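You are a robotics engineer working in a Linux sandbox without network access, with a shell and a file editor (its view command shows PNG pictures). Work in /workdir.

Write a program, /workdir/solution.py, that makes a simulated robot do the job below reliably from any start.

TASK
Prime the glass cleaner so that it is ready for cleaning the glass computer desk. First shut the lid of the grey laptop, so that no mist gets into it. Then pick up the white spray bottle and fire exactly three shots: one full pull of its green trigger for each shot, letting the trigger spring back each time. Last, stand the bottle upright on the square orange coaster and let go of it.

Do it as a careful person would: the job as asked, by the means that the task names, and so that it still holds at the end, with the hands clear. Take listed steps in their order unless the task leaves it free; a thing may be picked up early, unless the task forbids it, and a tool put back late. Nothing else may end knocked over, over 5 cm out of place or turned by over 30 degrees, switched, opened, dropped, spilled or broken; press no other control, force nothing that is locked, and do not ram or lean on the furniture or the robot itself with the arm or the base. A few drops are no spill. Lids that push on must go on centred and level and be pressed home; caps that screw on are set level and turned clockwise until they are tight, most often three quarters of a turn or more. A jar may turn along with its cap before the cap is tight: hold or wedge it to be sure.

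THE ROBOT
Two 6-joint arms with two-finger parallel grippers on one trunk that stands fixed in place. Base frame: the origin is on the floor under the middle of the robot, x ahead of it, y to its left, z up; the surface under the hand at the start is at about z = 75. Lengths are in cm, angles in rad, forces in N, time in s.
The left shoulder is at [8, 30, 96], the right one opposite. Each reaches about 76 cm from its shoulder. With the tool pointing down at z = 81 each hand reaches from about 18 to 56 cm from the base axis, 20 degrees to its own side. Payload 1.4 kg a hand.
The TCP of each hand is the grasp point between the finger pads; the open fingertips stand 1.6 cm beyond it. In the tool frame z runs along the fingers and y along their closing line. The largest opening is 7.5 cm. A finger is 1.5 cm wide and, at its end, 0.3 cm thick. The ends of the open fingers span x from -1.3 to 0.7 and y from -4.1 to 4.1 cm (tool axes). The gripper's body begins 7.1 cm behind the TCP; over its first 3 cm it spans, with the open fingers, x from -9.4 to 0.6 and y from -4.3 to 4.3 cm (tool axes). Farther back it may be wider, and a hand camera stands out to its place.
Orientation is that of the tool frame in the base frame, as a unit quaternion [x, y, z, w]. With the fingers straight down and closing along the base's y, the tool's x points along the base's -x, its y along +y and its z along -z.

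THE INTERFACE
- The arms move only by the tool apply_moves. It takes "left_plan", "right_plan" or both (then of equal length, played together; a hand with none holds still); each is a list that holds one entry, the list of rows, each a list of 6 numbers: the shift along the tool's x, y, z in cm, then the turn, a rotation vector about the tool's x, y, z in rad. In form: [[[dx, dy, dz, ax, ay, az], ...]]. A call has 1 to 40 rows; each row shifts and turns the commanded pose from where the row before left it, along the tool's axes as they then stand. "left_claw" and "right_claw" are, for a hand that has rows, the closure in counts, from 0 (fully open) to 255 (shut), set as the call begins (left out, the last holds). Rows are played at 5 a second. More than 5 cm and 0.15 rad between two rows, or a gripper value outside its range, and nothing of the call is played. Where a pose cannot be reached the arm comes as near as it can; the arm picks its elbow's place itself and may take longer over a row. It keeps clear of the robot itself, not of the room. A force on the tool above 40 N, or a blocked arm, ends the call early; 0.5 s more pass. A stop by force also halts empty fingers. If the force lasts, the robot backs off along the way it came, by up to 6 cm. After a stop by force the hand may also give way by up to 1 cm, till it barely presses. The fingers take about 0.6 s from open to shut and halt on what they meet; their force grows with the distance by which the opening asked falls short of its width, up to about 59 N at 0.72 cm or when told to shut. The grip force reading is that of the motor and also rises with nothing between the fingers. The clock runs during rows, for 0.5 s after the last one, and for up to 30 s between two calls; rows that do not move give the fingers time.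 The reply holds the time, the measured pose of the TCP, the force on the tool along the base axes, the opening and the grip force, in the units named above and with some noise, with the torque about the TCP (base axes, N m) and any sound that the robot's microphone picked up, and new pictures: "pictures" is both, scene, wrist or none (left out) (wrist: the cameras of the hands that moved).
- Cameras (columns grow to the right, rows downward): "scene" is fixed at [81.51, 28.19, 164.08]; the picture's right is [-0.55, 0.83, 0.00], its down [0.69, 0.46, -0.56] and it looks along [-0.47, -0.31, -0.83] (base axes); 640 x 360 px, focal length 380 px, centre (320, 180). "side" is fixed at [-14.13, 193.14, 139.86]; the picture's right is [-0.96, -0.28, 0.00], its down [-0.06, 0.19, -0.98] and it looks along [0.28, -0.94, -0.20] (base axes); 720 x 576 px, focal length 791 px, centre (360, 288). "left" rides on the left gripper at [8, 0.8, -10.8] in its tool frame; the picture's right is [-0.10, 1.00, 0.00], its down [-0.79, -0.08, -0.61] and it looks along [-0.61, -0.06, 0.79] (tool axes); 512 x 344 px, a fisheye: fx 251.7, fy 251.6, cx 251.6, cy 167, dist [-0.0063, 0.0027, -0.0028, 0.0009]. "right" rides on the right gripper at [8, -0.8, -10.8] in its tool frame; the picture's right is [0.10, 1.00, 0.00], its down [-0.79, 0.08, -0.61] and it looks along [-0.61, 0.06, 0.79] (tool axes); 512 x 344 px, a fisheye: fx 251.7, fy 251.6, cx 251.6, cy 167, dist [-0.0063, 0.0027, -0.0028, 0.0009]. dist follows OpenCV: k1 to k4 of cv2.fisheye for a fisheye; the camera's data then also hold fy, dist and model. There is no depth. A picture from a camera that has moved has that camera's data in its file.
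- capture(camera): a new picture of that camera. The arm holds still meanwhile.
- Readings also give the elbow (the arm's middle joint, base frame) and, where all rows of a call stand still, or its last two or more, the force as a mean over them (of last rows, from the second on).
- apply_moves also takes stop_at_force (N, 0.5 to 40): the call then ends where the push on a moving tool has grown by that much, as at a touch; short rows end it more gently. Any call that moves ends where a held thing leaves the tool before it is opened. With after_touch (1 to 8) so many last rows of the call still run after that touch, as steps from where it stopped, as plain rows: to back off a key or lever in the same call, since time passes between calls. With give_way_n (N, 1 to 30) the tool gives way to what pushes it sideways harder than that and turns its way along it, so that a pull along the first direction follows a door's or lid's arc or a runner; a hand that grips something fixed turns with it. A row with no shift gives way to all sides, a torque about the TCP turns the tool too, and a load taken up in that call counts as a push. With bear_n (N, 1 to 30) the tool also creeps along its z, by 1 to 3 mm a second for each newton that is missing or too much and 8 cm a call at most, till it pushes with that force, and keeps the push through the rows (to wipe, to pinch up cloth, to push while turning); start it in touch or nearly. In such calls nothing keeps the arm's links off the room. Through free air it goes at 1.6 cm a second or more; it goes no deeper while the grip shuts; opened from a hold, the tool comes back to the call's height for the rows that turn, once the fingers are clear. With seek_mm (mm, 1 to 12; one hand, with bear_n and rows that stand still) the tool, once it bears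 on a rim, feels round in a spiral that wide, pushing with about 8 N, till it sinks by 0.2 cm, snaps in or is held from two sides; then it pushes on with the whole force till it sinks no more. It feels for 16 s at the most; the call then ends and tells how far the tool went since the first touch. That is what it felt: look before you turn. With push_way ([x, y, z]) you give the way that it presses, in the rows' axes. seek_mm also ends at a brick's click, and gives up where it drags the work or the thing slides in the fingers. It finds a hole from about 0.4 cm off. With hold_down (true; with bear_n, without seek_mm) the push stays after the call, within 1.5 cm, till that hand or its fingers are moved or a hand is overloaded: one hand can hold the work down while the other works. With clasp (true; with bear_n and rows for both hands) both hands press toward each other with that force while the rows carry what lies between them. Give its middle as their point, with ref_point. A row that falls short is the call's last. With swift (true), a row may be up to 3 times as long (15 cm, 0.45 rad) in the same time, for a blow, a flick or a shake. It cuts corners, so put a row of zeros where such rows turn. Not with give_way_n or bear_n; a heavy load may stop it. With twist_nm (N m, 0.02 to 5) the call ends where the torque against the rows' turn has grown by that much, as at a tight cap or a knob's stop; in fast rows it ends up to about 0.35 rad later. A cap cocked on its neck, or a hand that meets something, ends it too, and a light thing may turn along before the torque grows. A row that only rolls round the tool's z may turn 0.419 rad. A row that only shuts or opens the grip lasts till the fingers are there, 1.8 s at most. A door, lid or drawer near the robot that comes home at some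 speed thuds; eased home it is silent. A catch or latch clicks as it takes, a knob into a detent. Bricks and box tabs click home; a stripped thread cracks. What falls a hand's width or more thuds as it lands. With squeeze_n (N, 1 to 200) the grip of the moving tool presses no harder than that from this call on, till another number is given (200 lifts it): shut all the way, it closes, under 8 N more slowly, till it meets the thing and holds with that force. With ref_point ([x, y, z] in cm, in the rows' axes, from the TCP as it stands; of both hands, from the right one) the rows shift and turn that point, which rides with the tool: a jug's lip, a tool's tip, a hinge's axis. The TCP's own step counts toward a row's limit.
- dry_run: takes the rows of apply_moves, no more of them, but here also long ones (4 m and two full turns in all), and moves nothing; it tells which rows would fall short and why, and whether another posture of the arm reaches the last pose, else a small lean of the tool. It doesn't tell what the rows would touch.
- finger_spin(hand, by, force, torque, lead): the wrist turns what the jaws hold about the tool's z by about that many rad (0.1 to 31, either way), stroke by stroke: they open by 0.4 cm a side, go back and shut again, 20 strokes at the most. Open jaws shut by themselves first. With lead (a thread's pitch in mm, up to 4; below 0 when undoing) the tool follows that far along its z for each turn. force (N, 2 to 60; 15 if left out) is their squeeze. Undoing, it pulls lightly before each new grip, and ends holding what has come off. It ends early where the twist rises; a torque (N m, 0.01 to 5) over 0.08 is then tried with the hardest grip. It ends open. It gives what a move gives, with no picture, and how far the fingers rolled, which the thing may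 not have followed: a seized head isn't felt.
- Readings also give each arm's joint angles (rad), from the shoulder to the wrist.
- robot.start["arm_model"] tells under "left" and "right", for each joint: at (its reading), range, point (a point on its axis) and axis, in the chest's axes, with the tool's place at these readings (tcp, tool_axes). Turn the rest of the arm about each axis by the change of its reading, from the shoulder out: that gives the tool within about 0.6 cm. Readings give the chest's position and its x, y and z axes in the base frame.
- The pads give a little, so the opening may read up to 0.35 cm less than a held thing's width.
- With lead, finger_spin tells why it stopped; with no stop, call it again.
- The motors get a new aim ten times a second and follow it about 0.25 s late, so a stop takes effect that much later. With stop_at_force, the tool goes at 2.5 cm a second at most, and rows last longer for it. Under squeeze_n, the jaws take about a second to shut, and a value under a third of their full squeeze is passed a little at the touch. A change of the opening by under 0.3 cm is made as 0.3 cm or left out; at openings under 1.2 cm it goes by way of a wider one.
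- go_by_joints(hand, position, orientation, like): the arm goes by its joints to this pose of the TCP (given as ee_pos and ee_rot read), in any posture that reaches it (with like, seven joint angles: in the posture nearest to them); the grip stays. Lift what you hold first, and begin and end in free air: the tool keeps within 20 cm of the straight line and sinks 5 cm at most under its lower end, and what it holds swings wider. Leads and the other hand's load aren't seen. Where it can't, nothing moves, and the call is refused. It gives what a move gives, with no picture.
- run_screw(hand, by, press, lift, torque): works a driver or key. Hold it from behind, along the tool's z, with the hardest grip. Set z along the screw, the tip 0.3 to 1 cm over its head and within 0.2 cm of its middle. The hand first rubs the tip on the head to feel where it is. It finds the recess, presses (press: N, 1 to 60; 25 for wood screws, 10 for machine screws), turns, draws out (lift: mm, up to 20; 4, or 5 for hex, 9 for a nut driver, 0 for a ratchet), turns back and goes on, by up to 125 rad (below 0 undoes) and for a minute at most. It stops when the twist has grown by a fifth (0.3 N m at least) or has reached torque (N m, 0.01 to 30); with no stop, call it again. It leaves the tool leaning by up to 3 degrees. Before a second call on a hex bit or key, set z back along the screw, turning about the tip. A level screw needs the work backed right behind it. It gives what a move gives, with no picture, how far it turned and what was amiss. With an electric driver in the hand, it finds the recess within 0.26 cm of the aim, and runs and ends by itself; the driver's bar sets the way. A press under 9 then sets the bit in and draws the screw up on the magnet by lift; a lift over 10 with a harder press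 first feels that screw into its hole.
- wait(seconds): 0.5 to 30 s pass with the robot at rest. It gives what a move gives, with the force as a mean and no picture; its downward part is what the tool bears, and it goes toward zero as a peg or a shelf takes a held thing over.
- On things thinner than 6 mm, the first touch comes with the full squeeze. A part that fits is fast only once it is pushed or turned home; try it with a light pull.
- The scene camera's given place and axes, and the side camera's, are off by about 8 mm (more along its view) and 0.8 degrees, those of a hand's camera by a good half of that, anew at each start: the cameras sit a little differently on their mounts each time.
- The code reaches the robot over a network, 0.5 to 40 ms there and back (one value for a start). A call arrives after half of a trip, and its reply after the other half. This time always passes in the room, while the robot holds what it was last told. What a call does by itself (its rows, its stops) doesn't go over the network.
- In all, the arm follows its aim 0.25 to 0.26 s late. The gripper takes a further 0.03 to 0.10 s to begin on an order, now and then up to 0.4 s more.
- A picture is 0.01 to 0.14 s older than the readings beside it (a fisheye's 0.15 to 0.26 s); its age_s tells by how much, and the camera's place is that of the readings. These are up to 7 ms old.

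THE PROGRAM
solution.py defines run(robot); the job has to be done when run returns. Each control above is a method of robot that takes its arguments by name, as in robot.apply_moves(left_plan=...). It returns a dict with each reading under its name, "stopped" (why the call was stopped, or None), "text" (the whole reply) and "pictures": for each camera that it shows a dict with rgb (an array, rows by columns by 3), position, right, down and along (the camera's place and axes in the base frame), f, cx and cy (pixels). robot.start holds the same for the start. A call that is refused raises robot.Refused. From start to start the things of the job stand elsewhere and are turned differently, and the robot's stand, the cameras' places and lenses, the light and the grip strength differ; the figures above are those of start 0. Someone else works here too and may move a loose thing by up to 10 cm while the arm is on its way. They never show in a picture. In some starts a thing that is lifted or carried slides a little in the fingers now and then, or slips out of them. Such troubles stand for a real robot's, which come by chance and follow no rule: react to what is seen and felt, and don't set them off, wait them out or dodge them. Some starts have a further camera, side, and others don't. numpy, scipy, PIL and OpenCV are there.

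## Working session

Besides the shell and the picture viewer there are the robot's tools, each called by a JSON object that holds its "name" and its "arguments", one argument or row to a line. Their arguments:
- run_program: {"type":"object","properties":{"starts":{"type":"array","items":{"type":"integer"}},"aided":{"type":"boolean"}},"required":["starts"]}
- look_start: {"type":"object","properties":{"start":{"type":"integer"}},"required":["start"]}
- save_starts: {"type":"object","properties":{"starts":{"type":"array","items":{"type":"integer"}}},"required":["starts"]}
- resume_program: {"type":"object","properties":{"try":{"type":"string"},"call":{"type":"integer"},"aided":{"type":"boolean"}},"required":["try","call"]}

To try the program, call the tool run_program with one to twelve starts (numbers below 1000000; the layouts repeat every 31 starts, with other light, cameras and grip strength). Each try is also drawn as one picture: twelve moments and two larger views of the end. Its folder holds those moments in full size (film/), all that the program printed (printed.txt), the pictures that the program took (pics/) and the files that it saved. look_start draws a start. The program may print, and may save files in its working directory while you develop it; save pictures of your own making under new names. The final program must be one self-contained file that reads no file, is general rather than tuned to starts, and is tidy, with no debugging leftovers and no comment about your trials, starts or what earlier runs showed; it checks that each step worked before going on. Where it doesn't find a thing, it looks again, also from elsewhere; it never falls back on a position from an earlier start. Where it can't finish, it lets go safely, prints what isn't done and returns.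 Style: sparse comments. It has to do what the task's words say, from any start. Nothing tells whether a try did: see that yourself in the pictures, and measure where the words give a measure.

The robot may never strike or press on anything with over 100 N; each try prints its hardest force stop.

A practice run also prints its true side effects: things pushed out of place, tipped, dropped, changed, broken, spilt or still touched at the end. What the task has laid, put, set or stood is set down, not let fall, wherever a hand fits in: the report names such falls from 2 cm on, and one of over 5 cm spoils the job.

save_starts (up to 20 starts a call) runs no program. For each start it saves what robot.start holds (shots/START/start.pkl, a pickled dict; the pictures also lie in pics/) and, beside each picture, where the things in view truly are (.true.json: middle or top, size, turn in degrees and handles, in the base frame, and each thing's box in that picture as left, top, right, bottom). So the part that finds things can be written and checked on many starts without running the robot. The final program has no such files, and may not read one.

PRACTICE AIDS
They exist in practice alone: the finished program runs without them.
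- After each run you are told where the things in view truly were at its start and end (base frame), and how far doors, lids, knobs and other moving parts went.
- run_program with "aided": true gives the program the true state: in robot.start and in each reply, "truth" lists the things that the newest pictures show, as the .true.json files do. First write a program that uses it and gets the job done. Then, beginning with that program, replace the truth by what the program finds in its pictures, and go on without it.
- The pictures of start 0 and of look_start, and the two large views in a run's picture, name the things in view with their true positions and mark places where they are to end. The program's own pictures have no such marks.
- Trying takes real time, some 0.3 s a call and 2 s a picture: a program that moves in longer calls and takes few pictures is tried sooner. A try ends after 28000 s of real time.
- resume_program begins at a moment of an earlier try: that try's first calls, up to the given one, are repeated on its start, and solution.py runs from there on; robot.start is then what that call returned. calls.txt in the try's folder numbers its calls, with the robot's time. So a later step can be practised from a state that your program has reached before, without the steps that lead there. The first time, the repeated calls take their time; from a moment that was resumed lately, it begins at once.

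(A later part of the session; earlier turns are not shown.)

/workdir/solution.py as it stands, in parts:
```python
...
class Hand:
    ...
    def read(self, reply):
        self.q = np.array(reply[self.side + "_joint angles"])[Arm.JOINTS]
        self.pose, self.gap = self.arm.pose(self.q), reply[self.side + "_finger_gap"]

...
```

{"name": "run_program", "arguments": {
  "starts": [7020,7023,7025,7026,7027,7028,7029,7030,7032,7033]
}}

```text
start 7020: the program ran to its end; ended at 202 s after 118 calls; force stops 0; side effects: none; picture: runs/027_start7020/film.png
truly, at the start (base frame, cm): laptop lid middle [64.7, 9.7, 90.0], turned to 60.0 degrees (shut 0.0, open 115.0); spray bottle middle [42.2, -23.3, 88.5], turned -176.0 degrees; spray bottle trigger middle [45.9, -23.0, 97.5], turned to -0.0 degrees (shut 0.0, open 20.0); band coaster middle [37.3, -11.1, 75.2], turned 1.0 degrees; desk sign middle [53.5, 46.0, 78.1], turned -94.0 degrees; keyboard middle [29.0, 19.5, 66.9], turned -89.0 degrees; computer mouse middle [27.5, -10.5, 67.5], turned -70.0 degrees; laptop middle [59.0, 9.7, 78.9], turned -90.0 degrees; keyboard tray middle [31.8, 13.0, 65.2], slid to 21.0 (shut 0.0, open 24.0); laptop stand middle [58.0, 9.5, 76.5], turned -90.0 degrees; computer middle [71.5, 42.5, 88.1], turned 0.0 degrees; note block middle [61.0, -16.0, 77.0], turned -93.0 degrees; headphones middle [71.5, 43.0, 104.4], turned -20.0 degrees; mobile phone middle [64.0, -18.0, 79.4], turned -75.0 degrees; monitor middle [58.0, -56.0, 96.2], turned -137.0 degrees
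truly, at the end (base frame, cm): laptop lid middle [59.0, 9.7, 80.3], turned to -0.0 degrees (shut 0.0, open 115.0); spray bottle middle [37.7, -11.2, 88.9], turned -149.0 degrees; spray bottle trigger middle [40.8, -9.3, 97.9], turned to -0.0 degrees (shut 0.0, open 20.0); band coaster middle [37.3, -11.1, 75.2], turned 1.0 degrees; monitor middle [58.0, -56.0, 96.2], turned -137.0 degrees; desk sign middle [53.5, 46.0, 78.1], turned -94.0 degrees; monitor power button middle [38.5, -71.8, 84.6], slid to -0.0 (shut 0.0, open 0.2); headphones middle [71.5, 43.0, 104.4], turned -20.0 degrees; computer disc tray middle [71.5, 32.5, 95.3], slid to 0.0 (shut 0.0, open 13.5)
truly, parts that move: laptop lid turns from 0 (shut) to 115 (open) degrees: 60 at the start, -0 to 60 on the way, -0 at the end; spray bottle trigger turns from 0 (shut) to 20 (open) degrees: -0 at the start, -0 to 20 on the way, -0 at the end; keyboard tray slides from 0 (shut) to 240 (open) mm: 210 at the start, 210 to 210 on the way, 210 at the end; looper clear footswitch slides from 0 (shut) to 4 (open) mm: -0 at the start, -0 to -0 on the way, -0 at the end; monitor power button slides from 0 (shut) to 2 (open) mm: -0 at the start, -0 to -0 on the way, -0 at the end; computer disc tray slides from 0 (shut) to 135 (open) mm: 0 at the start, 0 to 0 on the way, 0 at the end
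Done.

start 7023: the program ran to its end; ended at 215 s after 125 calls; force stops 0; side effects: none; picture: runs/027_start7023/film.png
truly, at the start (base frame, cm): laptop lid middle [69.7, 14.7, 90.0], turned to 60.0 degrees (shut 0.0, open 115.0); spray bottle middle [39.7, -13.3, 88.5], turned -131.0 degrees; spray bottle trigger middle [42.1, -10.5, 97.5], turned to -0.0 degrees (shut 0.0, open 20.0); band coaster middle [41.7, 6.5, 75.2], turned -50.0 degrees; keyboard middle [34.0, 24.5, 66.9], turned -89.0 degrees; keyboard tray middle [36.8, 18.0, 65.2], slid to 21.0 (shut 0.0, open 24.0); laptop middle [64.0, 14.7, 78.9], turned -90.0 degrees; laptop stand middle [63.0, 14.5, 76.5], turned -90.0 degrees; desk sign middle [58.5, 51.0, 78.1], turned -94.0 degrees; monitor middle [63.0, -51.0, 96.2], turned -137.0 degrees; computer mouse middle [32.5, -5.5, 67.5], turned -70.0 degrees; note block middle [66.0, -11.0, 77.0], turned -93.0 degrees; mobile phone middle [69.0, -13.0, 79.4], turned -75.0 degrees; computer middle [76.5, 47.5, 88.1], turned 0.0 degrees; headphones middle [76.5, 48.0, 104.4], turned -20.0 degrees
truly, at the end (base frame, cm): laptop lid middle [64.0, 14.7, 80.3], turned to -0.0 degrees (shut 0.0, open 115.0); spray bottle middle [42.2, 6.7, 88.9], turned -130.0 degrees; spray bottle trigger middle [44.6, 9.5, 97.9], turned to -0.0 degrees (shut 0.0, open 20.0); band coaster middle [41.7, 6.5, 75.2], turned -50.0 degrees; monitor middle [63.0, -51.0, 96.2], turned -137.0 degrees; monitor power button middle [43.5, -66.8, 84.6], slid to -0.0 (shut 0.0, open 0.2); desk sign middle [58.5, 51.0, 78.1], turned -94.0 degrees
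truly, parts that move: laptop lid turns from 0 (shut) to 115 (open) degrees: 60 at the start, -0 to 60 on the way, -0 at the end; spray bottle trigger turns from 0 (shut) to 20 (open) degrees: -0 at the start, -0 to 20 on the way, -0 at the end; keyboard tray slides from 0 (shut) to 240 (open) mm: 210 at the start, 210 to 210 on the way, 210 at the end; monitor power button slides from 0 (shut) to 2 (open) mm: -0 at the start, -0 to -0 on the way, -0 at the end; computer disc tray slides from 0 (shut) to 135 (open) mm: 0 at the start, 0 to 0 on the way, 0 at the end
Done.

start 7025: the program ran to its end; ended at 230 s after 133 calls; force stops 0; side effects: none; picture: runs/027_start7025/film.png
truly, at the start (base frame, cm): laptop lid middle [74.7, 9.7, 90.0], turned to 60.0 degrees (shut 0.0, open 115.0); spray bottle middle [44.8, -5.9, 88.5], turned -107.0 degrees; spray bottle trigger middle [45.8, -2.4, 97.5], turned to -0.0 degrees (shut 0.0, open 20.0); band coaster middle [45.8, 13.1, 75.2], turned -113.0 degrees; keyboard middle [39.0, 19.5, 66.9], turned -89.0 degrees; computer mouse middle [37.5, -10.5, 67.5], turned -70.0 degrees; keyboard tray middle [41.8, 13.0, 65.2], slid to 21.0 (shut 0.0, open 24.0); desk sign middle [63.5, 46.0, 78.1], turned -94.0 degrees; note block middle [71.0, -16.0, 77.0], turned -93.0 degrees; laptop stand middle [68.0, 9.5, 76.5], turned -90.0 degrees; laptop middle [69.0, 9.7, 78.9], turned -90.0 degrees; mobile phone middle [74.0, -18.0, 79.4], turned -75.0 degrees; monitor middle [68.0, -56.0, 96.2], turned -137.0 degrees; monitor power button middle [48.5, -71.8, 84.6], slid to -0.0 (shut 0.0, open 0.2); computer middle [81.5, 42.5, 88.1], turned 0.0 degrees; headphones middle [81.5, 43.0, 104.4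], turned -20.0 degrees
truly, at the end (base frame, cm): laptop lid middle [69.0, 9.7, 80.3], turned to -0.0 degrees (shut 0.0, open 115.0); spray bottle middle [45.8, 12.7, 88.9], turned -132.0 degrees; spray bottle trigger middle [48.3, 15.5, 97.9], turned to -0.0 degrees (shut 0.0, open 20.0); band coaster middle [45.8, 13.1, 75.2], turned -113.0 degrees; monitor middle [68.0, -56.0, 96.2], turned -137.0 degrees; glasses case middle [5.0, -58.0, 76.9], turned -90.0 degrees; monitor power button middle [48.5, -71.8, 84.6], slid to -0.0 (shut 0.0, open 0.2)
truly, parts that move: laptop lid turns from 0 (shut) to 115 (open) degrees: 60 at the start, -0 to 60 on the way, -0 at the end; spray bottle trigger turns from 0 (shut) to 20 (open) degrees: -0 at the start, -0 to 20 on the way, -0 at the end; keyboard tray slides from 0 (shut) to 240 (open) mm: 210 at the start, 210 to 210 on the way, 210 at the end; monitor power button slides from 0 (shut) to 2 (open) mm: -0 at the start, -0 to -0 on the way, -0 at the end; looper clear footswitch slides from 0 (shut) to 4 (open) mm: -0 at the start, -0 to -0 on the way, -0 at the end; computer disc tray slides from 0 (shut) to 135 (open) mm: 0 at the start, 0 to 0 on the way, 0 at the end
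Done.

start 7026: the program ran to its end; ended at 207 s after 112 calls; force stops 0; side effects: none; picture: runs/027_start7026/film.png
truly, at the start (base frame, cm): laptop lid middle [64.7, 14.7, 90.0], turned to 60.0 degrees (shut 0.0, open 115.0); spray bottle middle [36.2, -14.8, 88.5], turned 77.0 degrees; spray bottle trigger middle [35.4, -18.4, 97.5], turned to -0.0 degrees (shut 0.0, open 20.0); band coaster middle [36.4, 12.5, 75.2], turned 65.0 degrees; keyboard middle [29.0, 24.5, 66.9], turned -89.0 degrees; laptop middle [59.0, 14.7, 78.9], turned -90.0 degrees; laptop stand middle [58.0, 14.5, 76.5], turned -90.0 degrees; desk sign middle [53.5, 51.0, 78.1], turned -94.0 degrees; keyboard tray middle [31.8, 18.0, 65.2], slid to 21.0 (shut 0.0, open 24.0); monitor middle [58.0, -51.0, 96.2], turned -137.0 degrees; note block middle [61.0, -11.0, 77.0], turned -93.0 degrees; mobile phone middle [64.0, -13.0, 79.4], turned -75.0 degrees; computer disc tray middle [71.5, 37.5, 95.3], slid to 0.0 (shut 0.0, open 13.5); computer mouse middle [27.5, -5.5, 67.5], turned -70.0 degrees; computer middle [71.5, 47.5, 88.1], turned 0.0 degrees; computer eject button middle [76.5, 31.7, 92.8], slid to -0.0 (shut 0.0, open 0.2)
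truly, at the end (base frame, cm): laptop lid middle [59.1, 14.7, 80.3], turned to -0.0 degrees (shut 0.0, open 115.0); spray bottle middle [36.9, 12.6, 88.9], turned 169.0 degrees; spray bottle trigger middle [40.5, 11.9, 97.9], turned to -0.0 degrees (shut 0.0, open 20.0); band coaster middle [36.4, 12.5, 75.2], turned 65.0 degrees; monitor middle [58.0, -51.0, 96.2], turned -137.0 degrees; monitor power button middle [38.5, -66.8, 84.6], slid to -0.0 (shut 0.0, open 0.2); desk sign middle [53.5, 51.0, 78.1], turned -94.0 degrees; headphones middle [71.5, 48.0, 104.4], turned -20.0 degrees; computer disc tray middle [71.5, 37.5, 95.3], slid to 0.0 (shut 0.0, open 13.5); keyboard middle [29.0, 24.5, 66.9], turned -89.0 degrees
truly, parts that move: laptop lid turns from 0 (shut) to 115 (open) degrees: 60 at the start, -0 to 60 on the way, -0 at the end; spray bottle trigger turns from 0 (shut) to 20 (open) degrees: -0 at the start, -0 to 20 on the way, -0 at the end; keyboard tray slides from 0 (shut) to 240 (open) mm: 210 at the start, 210 to 210 on the way, 210 at the end; computer disc tray slides from 0 (shut) to 135 (open) mm: 0 at the start, 0 to 0 on the way, 0 at the end; computer eject button slides from 0 (shut) to 2 (open) mm: -0 at the start, -0 to -0 on the way, -0 at the end; monitor power button slides from 0 (shut) to 2 (open) mm: -0 at the start, -0 to -0 on the way, -0 at the end; computer power button slides from 0 (shut) to 2 (open) mm: -0 at the start, -0 to -0 on the way, -0 at the end
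Done.

start 7027: the program ran to its end; ended at 207 s after 124 calls; force stops 0; side effects: none; picture: runs/027_start7027/film.png
truly, at the start (base frame, cm): laptop lid middle [69.7, 14.7, 90.0], turned to 60.0 degrees (shut 0.0, open 115.0); spray bottle middle [39.9, -0.6, 88.5], turned 155.0 degrees; spray bottle trigger middle [43.3, -2.1, 97.5], turned to -0.0 degrees (shut 0.0, open 20.0); band coaster middle [40.1, 10.6, 75.2], turned 164.0 degrees; keyboard middle [34.0, 24.5, 66.9], turned -89.0 degrees; keyboard tray middle [36.8, 18.0, 65.2], slid to 21.0 (shut 0.0, open 24.0); laptop middle [64.0, 14.7, 78.9], turned -90.0 degrees; laptop stand middle [63.0, 14.5, 76.5], turned -90.0 degrees; desk sign middle [58.5, 51.0, 78.1], turned -94.0 degrees; monitor middle [63.0, -51.0, 96.2], turned -137.0 degrees; computer mouse middle [32.5, -5.5, 67.5], turned -70.0 degrees; note block middle [66.0, -11.0, 77.0], turned -93.0 degrees; mobile phone middle [69.0, -13.0, 79.4], turned -75.0 degrees; computer disc tray middle [76.5, 37.5, 95.3], slid to 0.0 (shut 0.0, open 13.5); computer middle [76.5, 47.5, 88.1], turned 0.0 degrees; computer eject button middle [81.5, 31.7, 92.8], slid to -0.0 (shut 0.0, open 0.2)
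truly, at the end (base frame, cm): laptop lid middle [64.0, 14.7, 80.3], turned to -0.0 degrees (shut 0.0, open 115.0); spray bottle middle [40.5, 10.7, 88.9], turned 171.0 degrees; spray bottle trigger middle [44.2, 10.1, 97.9], turned to -0.0 degrees (shut 0.0, open 20.0); band coaster middle [40.1, 10.6, 75.2], turned 164.0 degrees; monitor middle [63.0, -51.0, 96.2], turned -137.0 degrees; monitor power button middle [43.5, -66.8, 84.6], slid to -0.0 (shut 0.0, open 0.2); desk sign middle [58.5, 51.0, 78.1], turned -94.0 degrees; keyboard middle [34.0, 24.5, 66.9], turned -89.0 degrees
truly, parts that move: laptop lid turns from 0 (shut) to 115 (open) degrees: 60 at the start, -0 to 60 on the way, -0 at the end; spray bottle trigger turns from 0 (shut) to 20 (open) degrees: -0 at the start, -0 to 20 on the way, -0 at the end; keyboard tray slides from 0 (shut) to 240 (open) mm: 210 at the start, 210 to 210 on the way, 210 at the end; computer disc tray slides from 0 (shut) to 135 (open) mm: 0 at the start, 0 to 0 on the way, 0 at the end; computer eject button slides from 0 (shut) to 2 (open) mm: -0 at the start, -0 to -0 on the way, -0 at the end; monitor power button slides from 0 (shut) to 2 (open) mm: -0 at the start, -0 to -0 on the way, -0 at the end; computer power button slides from 0 (shut) to 2 (open) mm: -0 at the start, -0 to -0 on the way, -0 at the end
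Done.

start 7028: the program ran to its end; ended at 253 s after 146 calls; force stops 0; side effects: none; picture: runs/027_start7028/film.png
truly, at the start (base frame, cm): laptop lid middle [69.7, 14.7, 90.0], turned to 60.0 degrees (shut 0.0, open 115.0); spray bottle middle [45.2, -14.3, 88.5], turned 129.0 degrees; spray bottle trigger middle [47.5, -17.1, 97.5], turned to -0.0 degrees (shut 0.0, open 20.0); band coaster middle [41.8, 9.7, 75.2], turned -142.0 degrees; keyboard middle [34.0, 24.5, 66.9], turned -89.0 degrees; keyboard tray middle [36.8, 18.0, 65.2], slid to 21.0 (shut 0.0, open 24.0); laptop middle [64.0, 14.7, 78.9], turned -90.0 degrees; laptop stand middle [63.0, 14.5, 76.5], turned -90.0 degrees; desk sign middle [58.5, 51.0, 78.1], turned -94.0 degrees; monitor middle [63.0, -51.0, 96.2], turned -137.0 degrees; computer mouse middle [32.5, -5.5, 67.5], turned -70.0 degrees; note block middle [66.0, -11.0, 77.0], turned -93.0 degrees; mobile phone middle [69.0, -13.0, 79.4], turned -75.0 degrees; monitor power button middle [43.5, -66.8, 84.6], slid to -0.0 (shut 0.0, open 0.2); computer middle [76.5, 47.5, 88.1], turned 0.0 degrees; headphones middle [76.5, 48.0, 104.4], turned -20.0 degrees
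truly, at the end (base frame, cm): laptop lid middle [64.1, 14.7, 80.3], turned to -0.0 degrees (shut 0.0, open 115.0); spray bottle middle [41.4, 9.5, 88.9], turned 169.0 degrees; spray bottle trigger middle [45.0, 8.8, 97.9], turned to -0.0 degrees (shut 0.0, open 20.0); band coaster middle [41.8, 9.7, 75.2], turned -142.0 degrees; monitor middle [63.0, -51.0, 96.2], turned -137.0 degrees; monitor power button middle [43.5, -66.8, 84.6], slid to -0.0 (shut 0.0, open 0.2); desk sign middle [58.5, 51.0, 78.1], turned -94.0 degrees
truly, parts that move: laptop lid turns from 0 (shut) to 115 (open) degrees: 60 at the start, -0 to 60 on the way, -0 at the end; spray bottle trigger turns from 0 (shut) to 20 (open) degrees: -0 at the start, -0 to 20 on the way, -0 at the end; keyboard tray slides from 0 (shut) to 240 (open) mm: 210 at the start, 210 to 210 on the way, 210 at the end; monitor power button slides from 0 (shut) to 2 (open) mm: -0 at the start, -0 to -0 on the way, -0 at the end; computer disc tray slides from 0 (shut) to 135 (open) mm: 0 at the start, 0 to 0 on the way, 0 at the end; computer power button slides from 0 (shut) to 2 (open) mm: -0 at the start, -0 to -0 on the way, -0 at the end; computer eject button slides from 0 (shut) to 2 (open) mm: -0 at the start, -0 to -0 on the way, -0 at the end
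Setback: the left arm stopped early (stopped in row 10 (left hand): the held thing left the tool; the commanded pose is now the measured one).
Done.

start 7029: the program ran to its end; ended at 234 s after 138 calls; force stops 0; side effects: none; picture: runs/027_start7029/film.png
truly, at the start (base frame, cm): laptop lid middle [69.7, 14.7, 90.0], turned to 60.0 degrees (shut 0.0, open 115.0); spray bottle middle [46.6, -13.7, 88.5], turned -103.0 degrees; spray bottle trigger middle [47.3, -10.1, 97.5], turned to -0.0 degrees (shut 0.0, open 20.0); band coaster middle [39.7, 15.1, 75.2], turned -108.0 degrees; keyboard middle [34.0, 24.5, 66.9], turned -89.0 degrees; keyboard tray middle [36.8, 18.0, 65.2], slid to 21.0 (shut 0.0, open 24.0); laptop middle [64.0, 14.7, 78.9], turned -90.0 degrees; desk sign middle [58.5, 51.0, 78.1], turned -94.0 degrees; laptop stand middle [63.0, 14.5, 76.5], turned -90.0 degrees; monitor middle [63.0, -51.0, 96.2], turned -137.0 degrees; computer mouse middle [32.5, -5.5, 67.5], turned -70.0 degrees; note block middle [66.0, -11.0, 77.0], turned -93.0 degrees; mobile phone middle [69.0, -13.0, 79.4], turned -75.0 degrees; computer disc tray middle [76.5, 37.5, 95.3], slid to 0.0 (shut 0.0, open 13.5); computer middle [76.5, 47.5, 88.1], turned 0.0 degrees; computer eject button middle [81.5, 31.7, 92.8], slid to -0.0 (shut 0.0, open 0.2)
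truly, at the end (base frame, cm): laptop lid middle [64.0, 14.7, 80.3], turned to -0.0 degrees (shut 0.0, open 115.0); spray bottle middle [40.0, 16.4, 88.9], turned -129.0 degrees; spray bottle trigger middle [42.2, 19.3, 97.9], turned to -0.0 degrees (shut 0.0, open 20.0); band coaster middle [39.7, 15.2, 75.2], turned -108.0 degrees; monitor middle [63.0, -51.0, 96.2], turned -137.0 degrees; monitor power button middle [43.5, -66.8, 84.6], slid to -0.0 (shut 0.0, open 0.2); desk sign middle [58.5, 51.0, 78.1], turned -94.0 degrees
truly, parts that move: laptop lid turns from 0 (shut) to 115 (open) degrees: 60 at the start, 0 to 60 on the way, -0 at the end; spray bottle trigger turns from 0 (shut) to 20 (open) degrees: -0 at the start, -0 to 20 on the way, -0 at the end; keyboard tray slides from 0 (shut) to 240 (open) mm: 210 at the start, 210 to 210 on the way, 210 at the end; computer disc tray slides from 0 (shut) to 135 (open) mm: 0 at the start, 0 to 0 on the way, 0 at the end; computer eject button slides from 0 (shut) to 2 (open) mm: -0 at the start, -0 to -0 on the way, -0 at the end; monitor power button slides from 0 (shut) to 2 (open) mm: -0 at the start, -0 to -0 on the way, -0 at the end
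Done.

start 7030: the program ran to its end; ended at 210 s after 125 calls; force stops 0; side effects: none; picture: runs/027_start7030/film.png
truly, at the start (base frame, cm): laptop lid middle [64.7, 14.7, 90.0], turned to 60.0 degrees (shut 0.0, open 115.0); spray bottle middle [34.4, -9.9, 88.5], turned -174.0 degrees; spray bottle trigger middle [38.1, -9.5, 97.5], turned to -0.0 degrees (shut 0.0, open 20.0); band coaster middle [35.2, 4.4, 75.2], turned -141.0 degrees; keyboard middle [29.0, 24.5, 66.9], turned -89.0 degrees; laptop middle [59.0, 14.7, 78.9], turned -90.0 degrees; laptop stand middle [58.0, 14.5, 76.5], turned -90.0 degrees; keyboard tray middle [31.8, 18.0, 65.2], slid to 21.0 (shut 0.0, open 24.0); desk sign middle [53.5, 51.0, 78.1], turned -94.0 degrees; monitor middle [58.0, -51.0, 96.2], turned -137.0 degrees; note block middle [61.0, -11.0, 77.0], turned -93.0 degrees; mobile phone middle [64.0, -13.0, 79.4], turned -75.0 degrees; computer mouse middle [27.5, -5.5, 67.5], turned -70.0 degrees; computer middle [71.5, 47.5, 88.1], turned 0.0 degrees; headphones middle [71.5, 48.0, 104.4], turned -20.0 degrees
truly, at the end (base frame, cm): laptop lid middle [59.1, 14.7, 80.3], turned to -0.0 degrees (shut 0.0, open 115.0); spray bottle middle [35.5, 4.0, 88.9], turned -131.0 degrees; spray bottle trigger middle [37.9, 6.8, 97.9], turned to -0.0 degrees (shut 0.0, open 20.0); band coaster middle [35.2, 4.4, 75.2], turned -141.0 degrees; monitor middle [58.0, -51.0, 96.2], turned -137.0 degrees; monitor power button middle [38.5, -66.8, 84.6], slid to -0.0 (shut 0.0, open 0.2); headphones middle [71.5, 48.0, 104.4], turned -20.0 degrees; computer disc tray middle [71.5, 37.5, 95.3], slid to 0.0 (shut 0.0, open 13.5); keyboard middle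 [29.0, 24.5, 66.9], turned -89.0 degrees
truly, parts that move: laptop lid turns from 0 (shut) to 115 (open) degrees: 60 at the start, -0 to 60 on the way, -0 at the end; spray bottle trigger turns from 0 (shut) to 20 (open) degrees: -0 at the start, -0 to 20 on the way, -0 at the end; keyboard tray slides from 0 (shut) to 240 (open) mm: 210 at the start, 210 to 210 on the way, 210 at the end; looper clear footswitch slides from 0 (shut) to 4 (open) mm: -0 at the start, -0 to -0 on the way, -0 at the end; monitor power button slides from 0 (shut) to 2 (open) mm: -0 at the start, -0 to -0 on the way, -0 at the end; computer disc tray slides from 0 (shut) to 135 (open) mm: 0 at the start, 0 to 0 on the way, 0 at the end
Done.

start 7032: the program ran to its end; ended at 209 s after 115 calls; force stops 0; side effects: none; picture: runs/027_start7032/film.png
truly, at the start (base frame, cm): laptop lid middle [69.7, 14.7, 90.0], turned to 60.0 degrees (shut 0.0, open 115.0); spray bottle middle [41.9, -1.2, 88.5], turned -131.0 degrees; spray bottle trigger middle [44.3, 1.6, 97.5], turned to -0.0 degrees (shut 0.0, open 20.0); band coaster middle [42.5, 12.0, 75.2], turned 175.0 degrees; keyboard middle [34.0, 24.5, 66.9], turned -89.0 degrees; keyboard tray middle [36.8, 18.0, 65.2], slid to 21.0 (shut 0.0, open 24.0); desk sign middle [58.5, 51.0, 78.1], turned -94.0 degrees; laptop middle [64.0, 14.7, 78.9], turned -90.0 degrees; laptop stand middle [63.0, 14.5, 76.5], turned -90.0 degrees; monitor middle [63.0, -51.0, 96.2], turned -137.0 degrees; computer mouse middle [32.5, -5.5, 67.5], turned -70.0 degrees; note block middle [66.0, -11.0, 77.0], turned -93.0 degrees; mobile phone middle [69.0, -13.0, 79.4], turned -75.0 degrees; computer middle [76.5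, 47.5, 88.1], turned 0.0 degrees; headphones middle [76.5, 48.0, 104.4], turned -20.0 degrees
truly, at the end (base frame, cm): laptop lid middle [64.0, 14.7, 80.3], turned to -0.0 degrees (shut 0.0, open 115.0); spray bottle middle [42.5, 12.1, 88.9], turned -130.0 degrees; spray bottle trigger middle [44.9, 14.9, 97.9], turned to -0.0 degrees (shut 0.0, open 20.0); band coaster middle [42.5, 12.0, 75.2], turned 175.0 degrees; monitor middle [63.0, -51.0, 96.2], turned -137.0 degrees; monitor power button middle [43.5, -66.8, 84.6], slid to -0.0 (shut 0.0, open 0.2); desk sign middle [58.5, 51.0, 78.1], turned -94.0 degrees
truly, parts that move: laptop lid turns from 0 (shut) to 115 (open) degrees: 60 at the start, -0 to 60 on the way, -0 at the end; spray bottle trigger turns from 0 (shut) to 20 (open) degrees: -0 at the start, -0 to 20 on the way, -0 at the end; keyboard tray slides from 0 (shut) to 240 (open) mm: 210 at the start, 210 to 210 on the way, 210 at the end; looper clear footswitch slides from 0 (shut) to 4 (open) mm: -0 at the start, -0 to -0 on the way, -0 at the end; monitor power button slides from 0 (shut) to 2 (open) mm: -0 at the start, -0 to -0 on the way, -0 at the end; computer disc tray slides from 0 (shut) to 135 (open) mm: 0 at the start, 0 to 0 on the way, 0 at the end
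Done.

start 7033: the program ran to its end; ended at 227 s after 137 calls; force stops 0; side effects: none; picture: runs/027_start7033/film.png
truly, at the start (base frame, cm): laptop lid middle [69.7, 14.7, 90.0], turned to 60.0 degrees (shut 0.0, open 115.0); spray bottle middle [47.5, -15.1, 88.5], turned 176.0 degrees; spray bottle trigger middle [51.2, -15.4, 97.5], turned to -0.0 degrees (shut 0.0, open 20.0); band coaster middle [39.9, 10.3, 75.2], turned -83.0 degrees; keyboard middle [34.0, 24.5, 66.9], turned -89.0 degrees; keyboard tray middle [36.8, 18.0, 65.2], slid to 21.0 (shut 0.0, open 24.0); desk sign middle [58.5, 51.0, 78.1], turned -94.0 degrees; laptop middle [64.0, 14.7, 78.9], turned -90.0 degrees; laptop stand middle [63.0, 14.5, 76.5], turned -90.0 degrees; monitor middle [63.0, -51.0, 96.2], turned -137.0 degrees; computer mouse middle [32.5, -5.5, 67.5], turned -70.0 degrees; note block middle [66.0, -11.0, 77.0], turned -93.0 degrees; mobile phone middle [69.0, -13.0, 79.4], turned -75.0 degrees; monitor power button middle [43.5, -66.8, 84.6], slid to -0.0 (shut 0.0, open 0.2); computer middle [76.5, 47.5, 88.1], turned 0.0 degrees; headphones middle [76.5, 48.0, 104.4], turned -20.0 degrees
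truly, at the end (base frame, cm): laptop lid middle [64.0, 14.7, 80.3], turned to -0.0 degrees (shut 0.0, open 115.0); spray bottle middle [40.1, 10.9, 88.9], turned -133.0 degrees; spray bottle trigger middle [42.6, 13.6, 97.9], turned to -0.0 degrees (shut 0.0, open 20.0); band coaster middle [39.9, 10.3, 75.2], turned -83.0 degrees; monitor middle [63.0, -51.0, 96.2], turned -137.0 degrees; monitor power button middle [43.5, -66.8, 84.6], slid to -0.0 (shut 0.0, open 0.2); desk sign middle [58.5, 51.0, 78.1], turned -94.0 degrees
truly, parts that move: laptop lid turns from 0 (shut) to 115 (open) degrees: 60 at the start, -0 to 60 on the way, -0 at the end; spray bottle trigger turns from 0 (shut) to 20 (open) degrees: -0 at the start, -0 to 20 on the way, -0 at the end; keyboard tray slides from 0 (shut) to 240 (open) mm: 210 at the start, 210 to 210 on the way, 210 at the end; monitor power button slides from 0 (shut) to 2 (open) mm: -0 at the start, -0 to -0 on the way, -0 at the end; computer disc tray slides from 0 (shut) to 135 (open) mm: 0 at the start, 0 to 0 on the way, 0 at the end
Done.
```

```bash
cd /workdir && md5sum solution.py solution_final_v2.py && wc -l solution.py && python3 -c "import ast;ast.parse(open('solution.py').read());print('parses')" && grep -nE "open\(|truth|pickle|imwrite|imread|np\.load|np\.save" solution.py; ls
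```

```text
d2a8e12b509db02e9634612f24a1b5a1  solution.py
d2a8e12b509db02e9634612f24a1b5a1  solution_final_v2.py
1174 solution.py
parses
bot0.py
build.sh
cam.py
dev.py
e1.py
e2.py
e3.py
e4.py
ed.py
ev.py
fits.pkl
kin.py
lap.pkl
layouts.npy
lv.py
mont.py
mot.py
moved.py
notes.py
par.pkl
par2.pkl
pics
runs
shots
solution.py
solution_dev_keep.py
solution_final_v1.py
solution_final_v2.py
src
src_v1
src_v2
src_v3
start0
stops.py
stub.py
summ.py
sv.py
t1.py
t10.py
t11.py
t12.py
t13.py
t14.py
t15.py
t2.py
t20.py
t21.py
t22.py
t23.py
t24.py
t25.py
t26.py
t27.py
t28.py
t29.py
t3.py
t30.py
t31.py
t32.py
t33.py
t34.py
t35.py
t36.py
t4.py
t40.py
t41.py
t42.py
t43.py
t44.py
t45.py
t5.py
t6.py
t7.py
t8.py
t9.py
tr.py
tv.py
util.py
v
vis0.py
```

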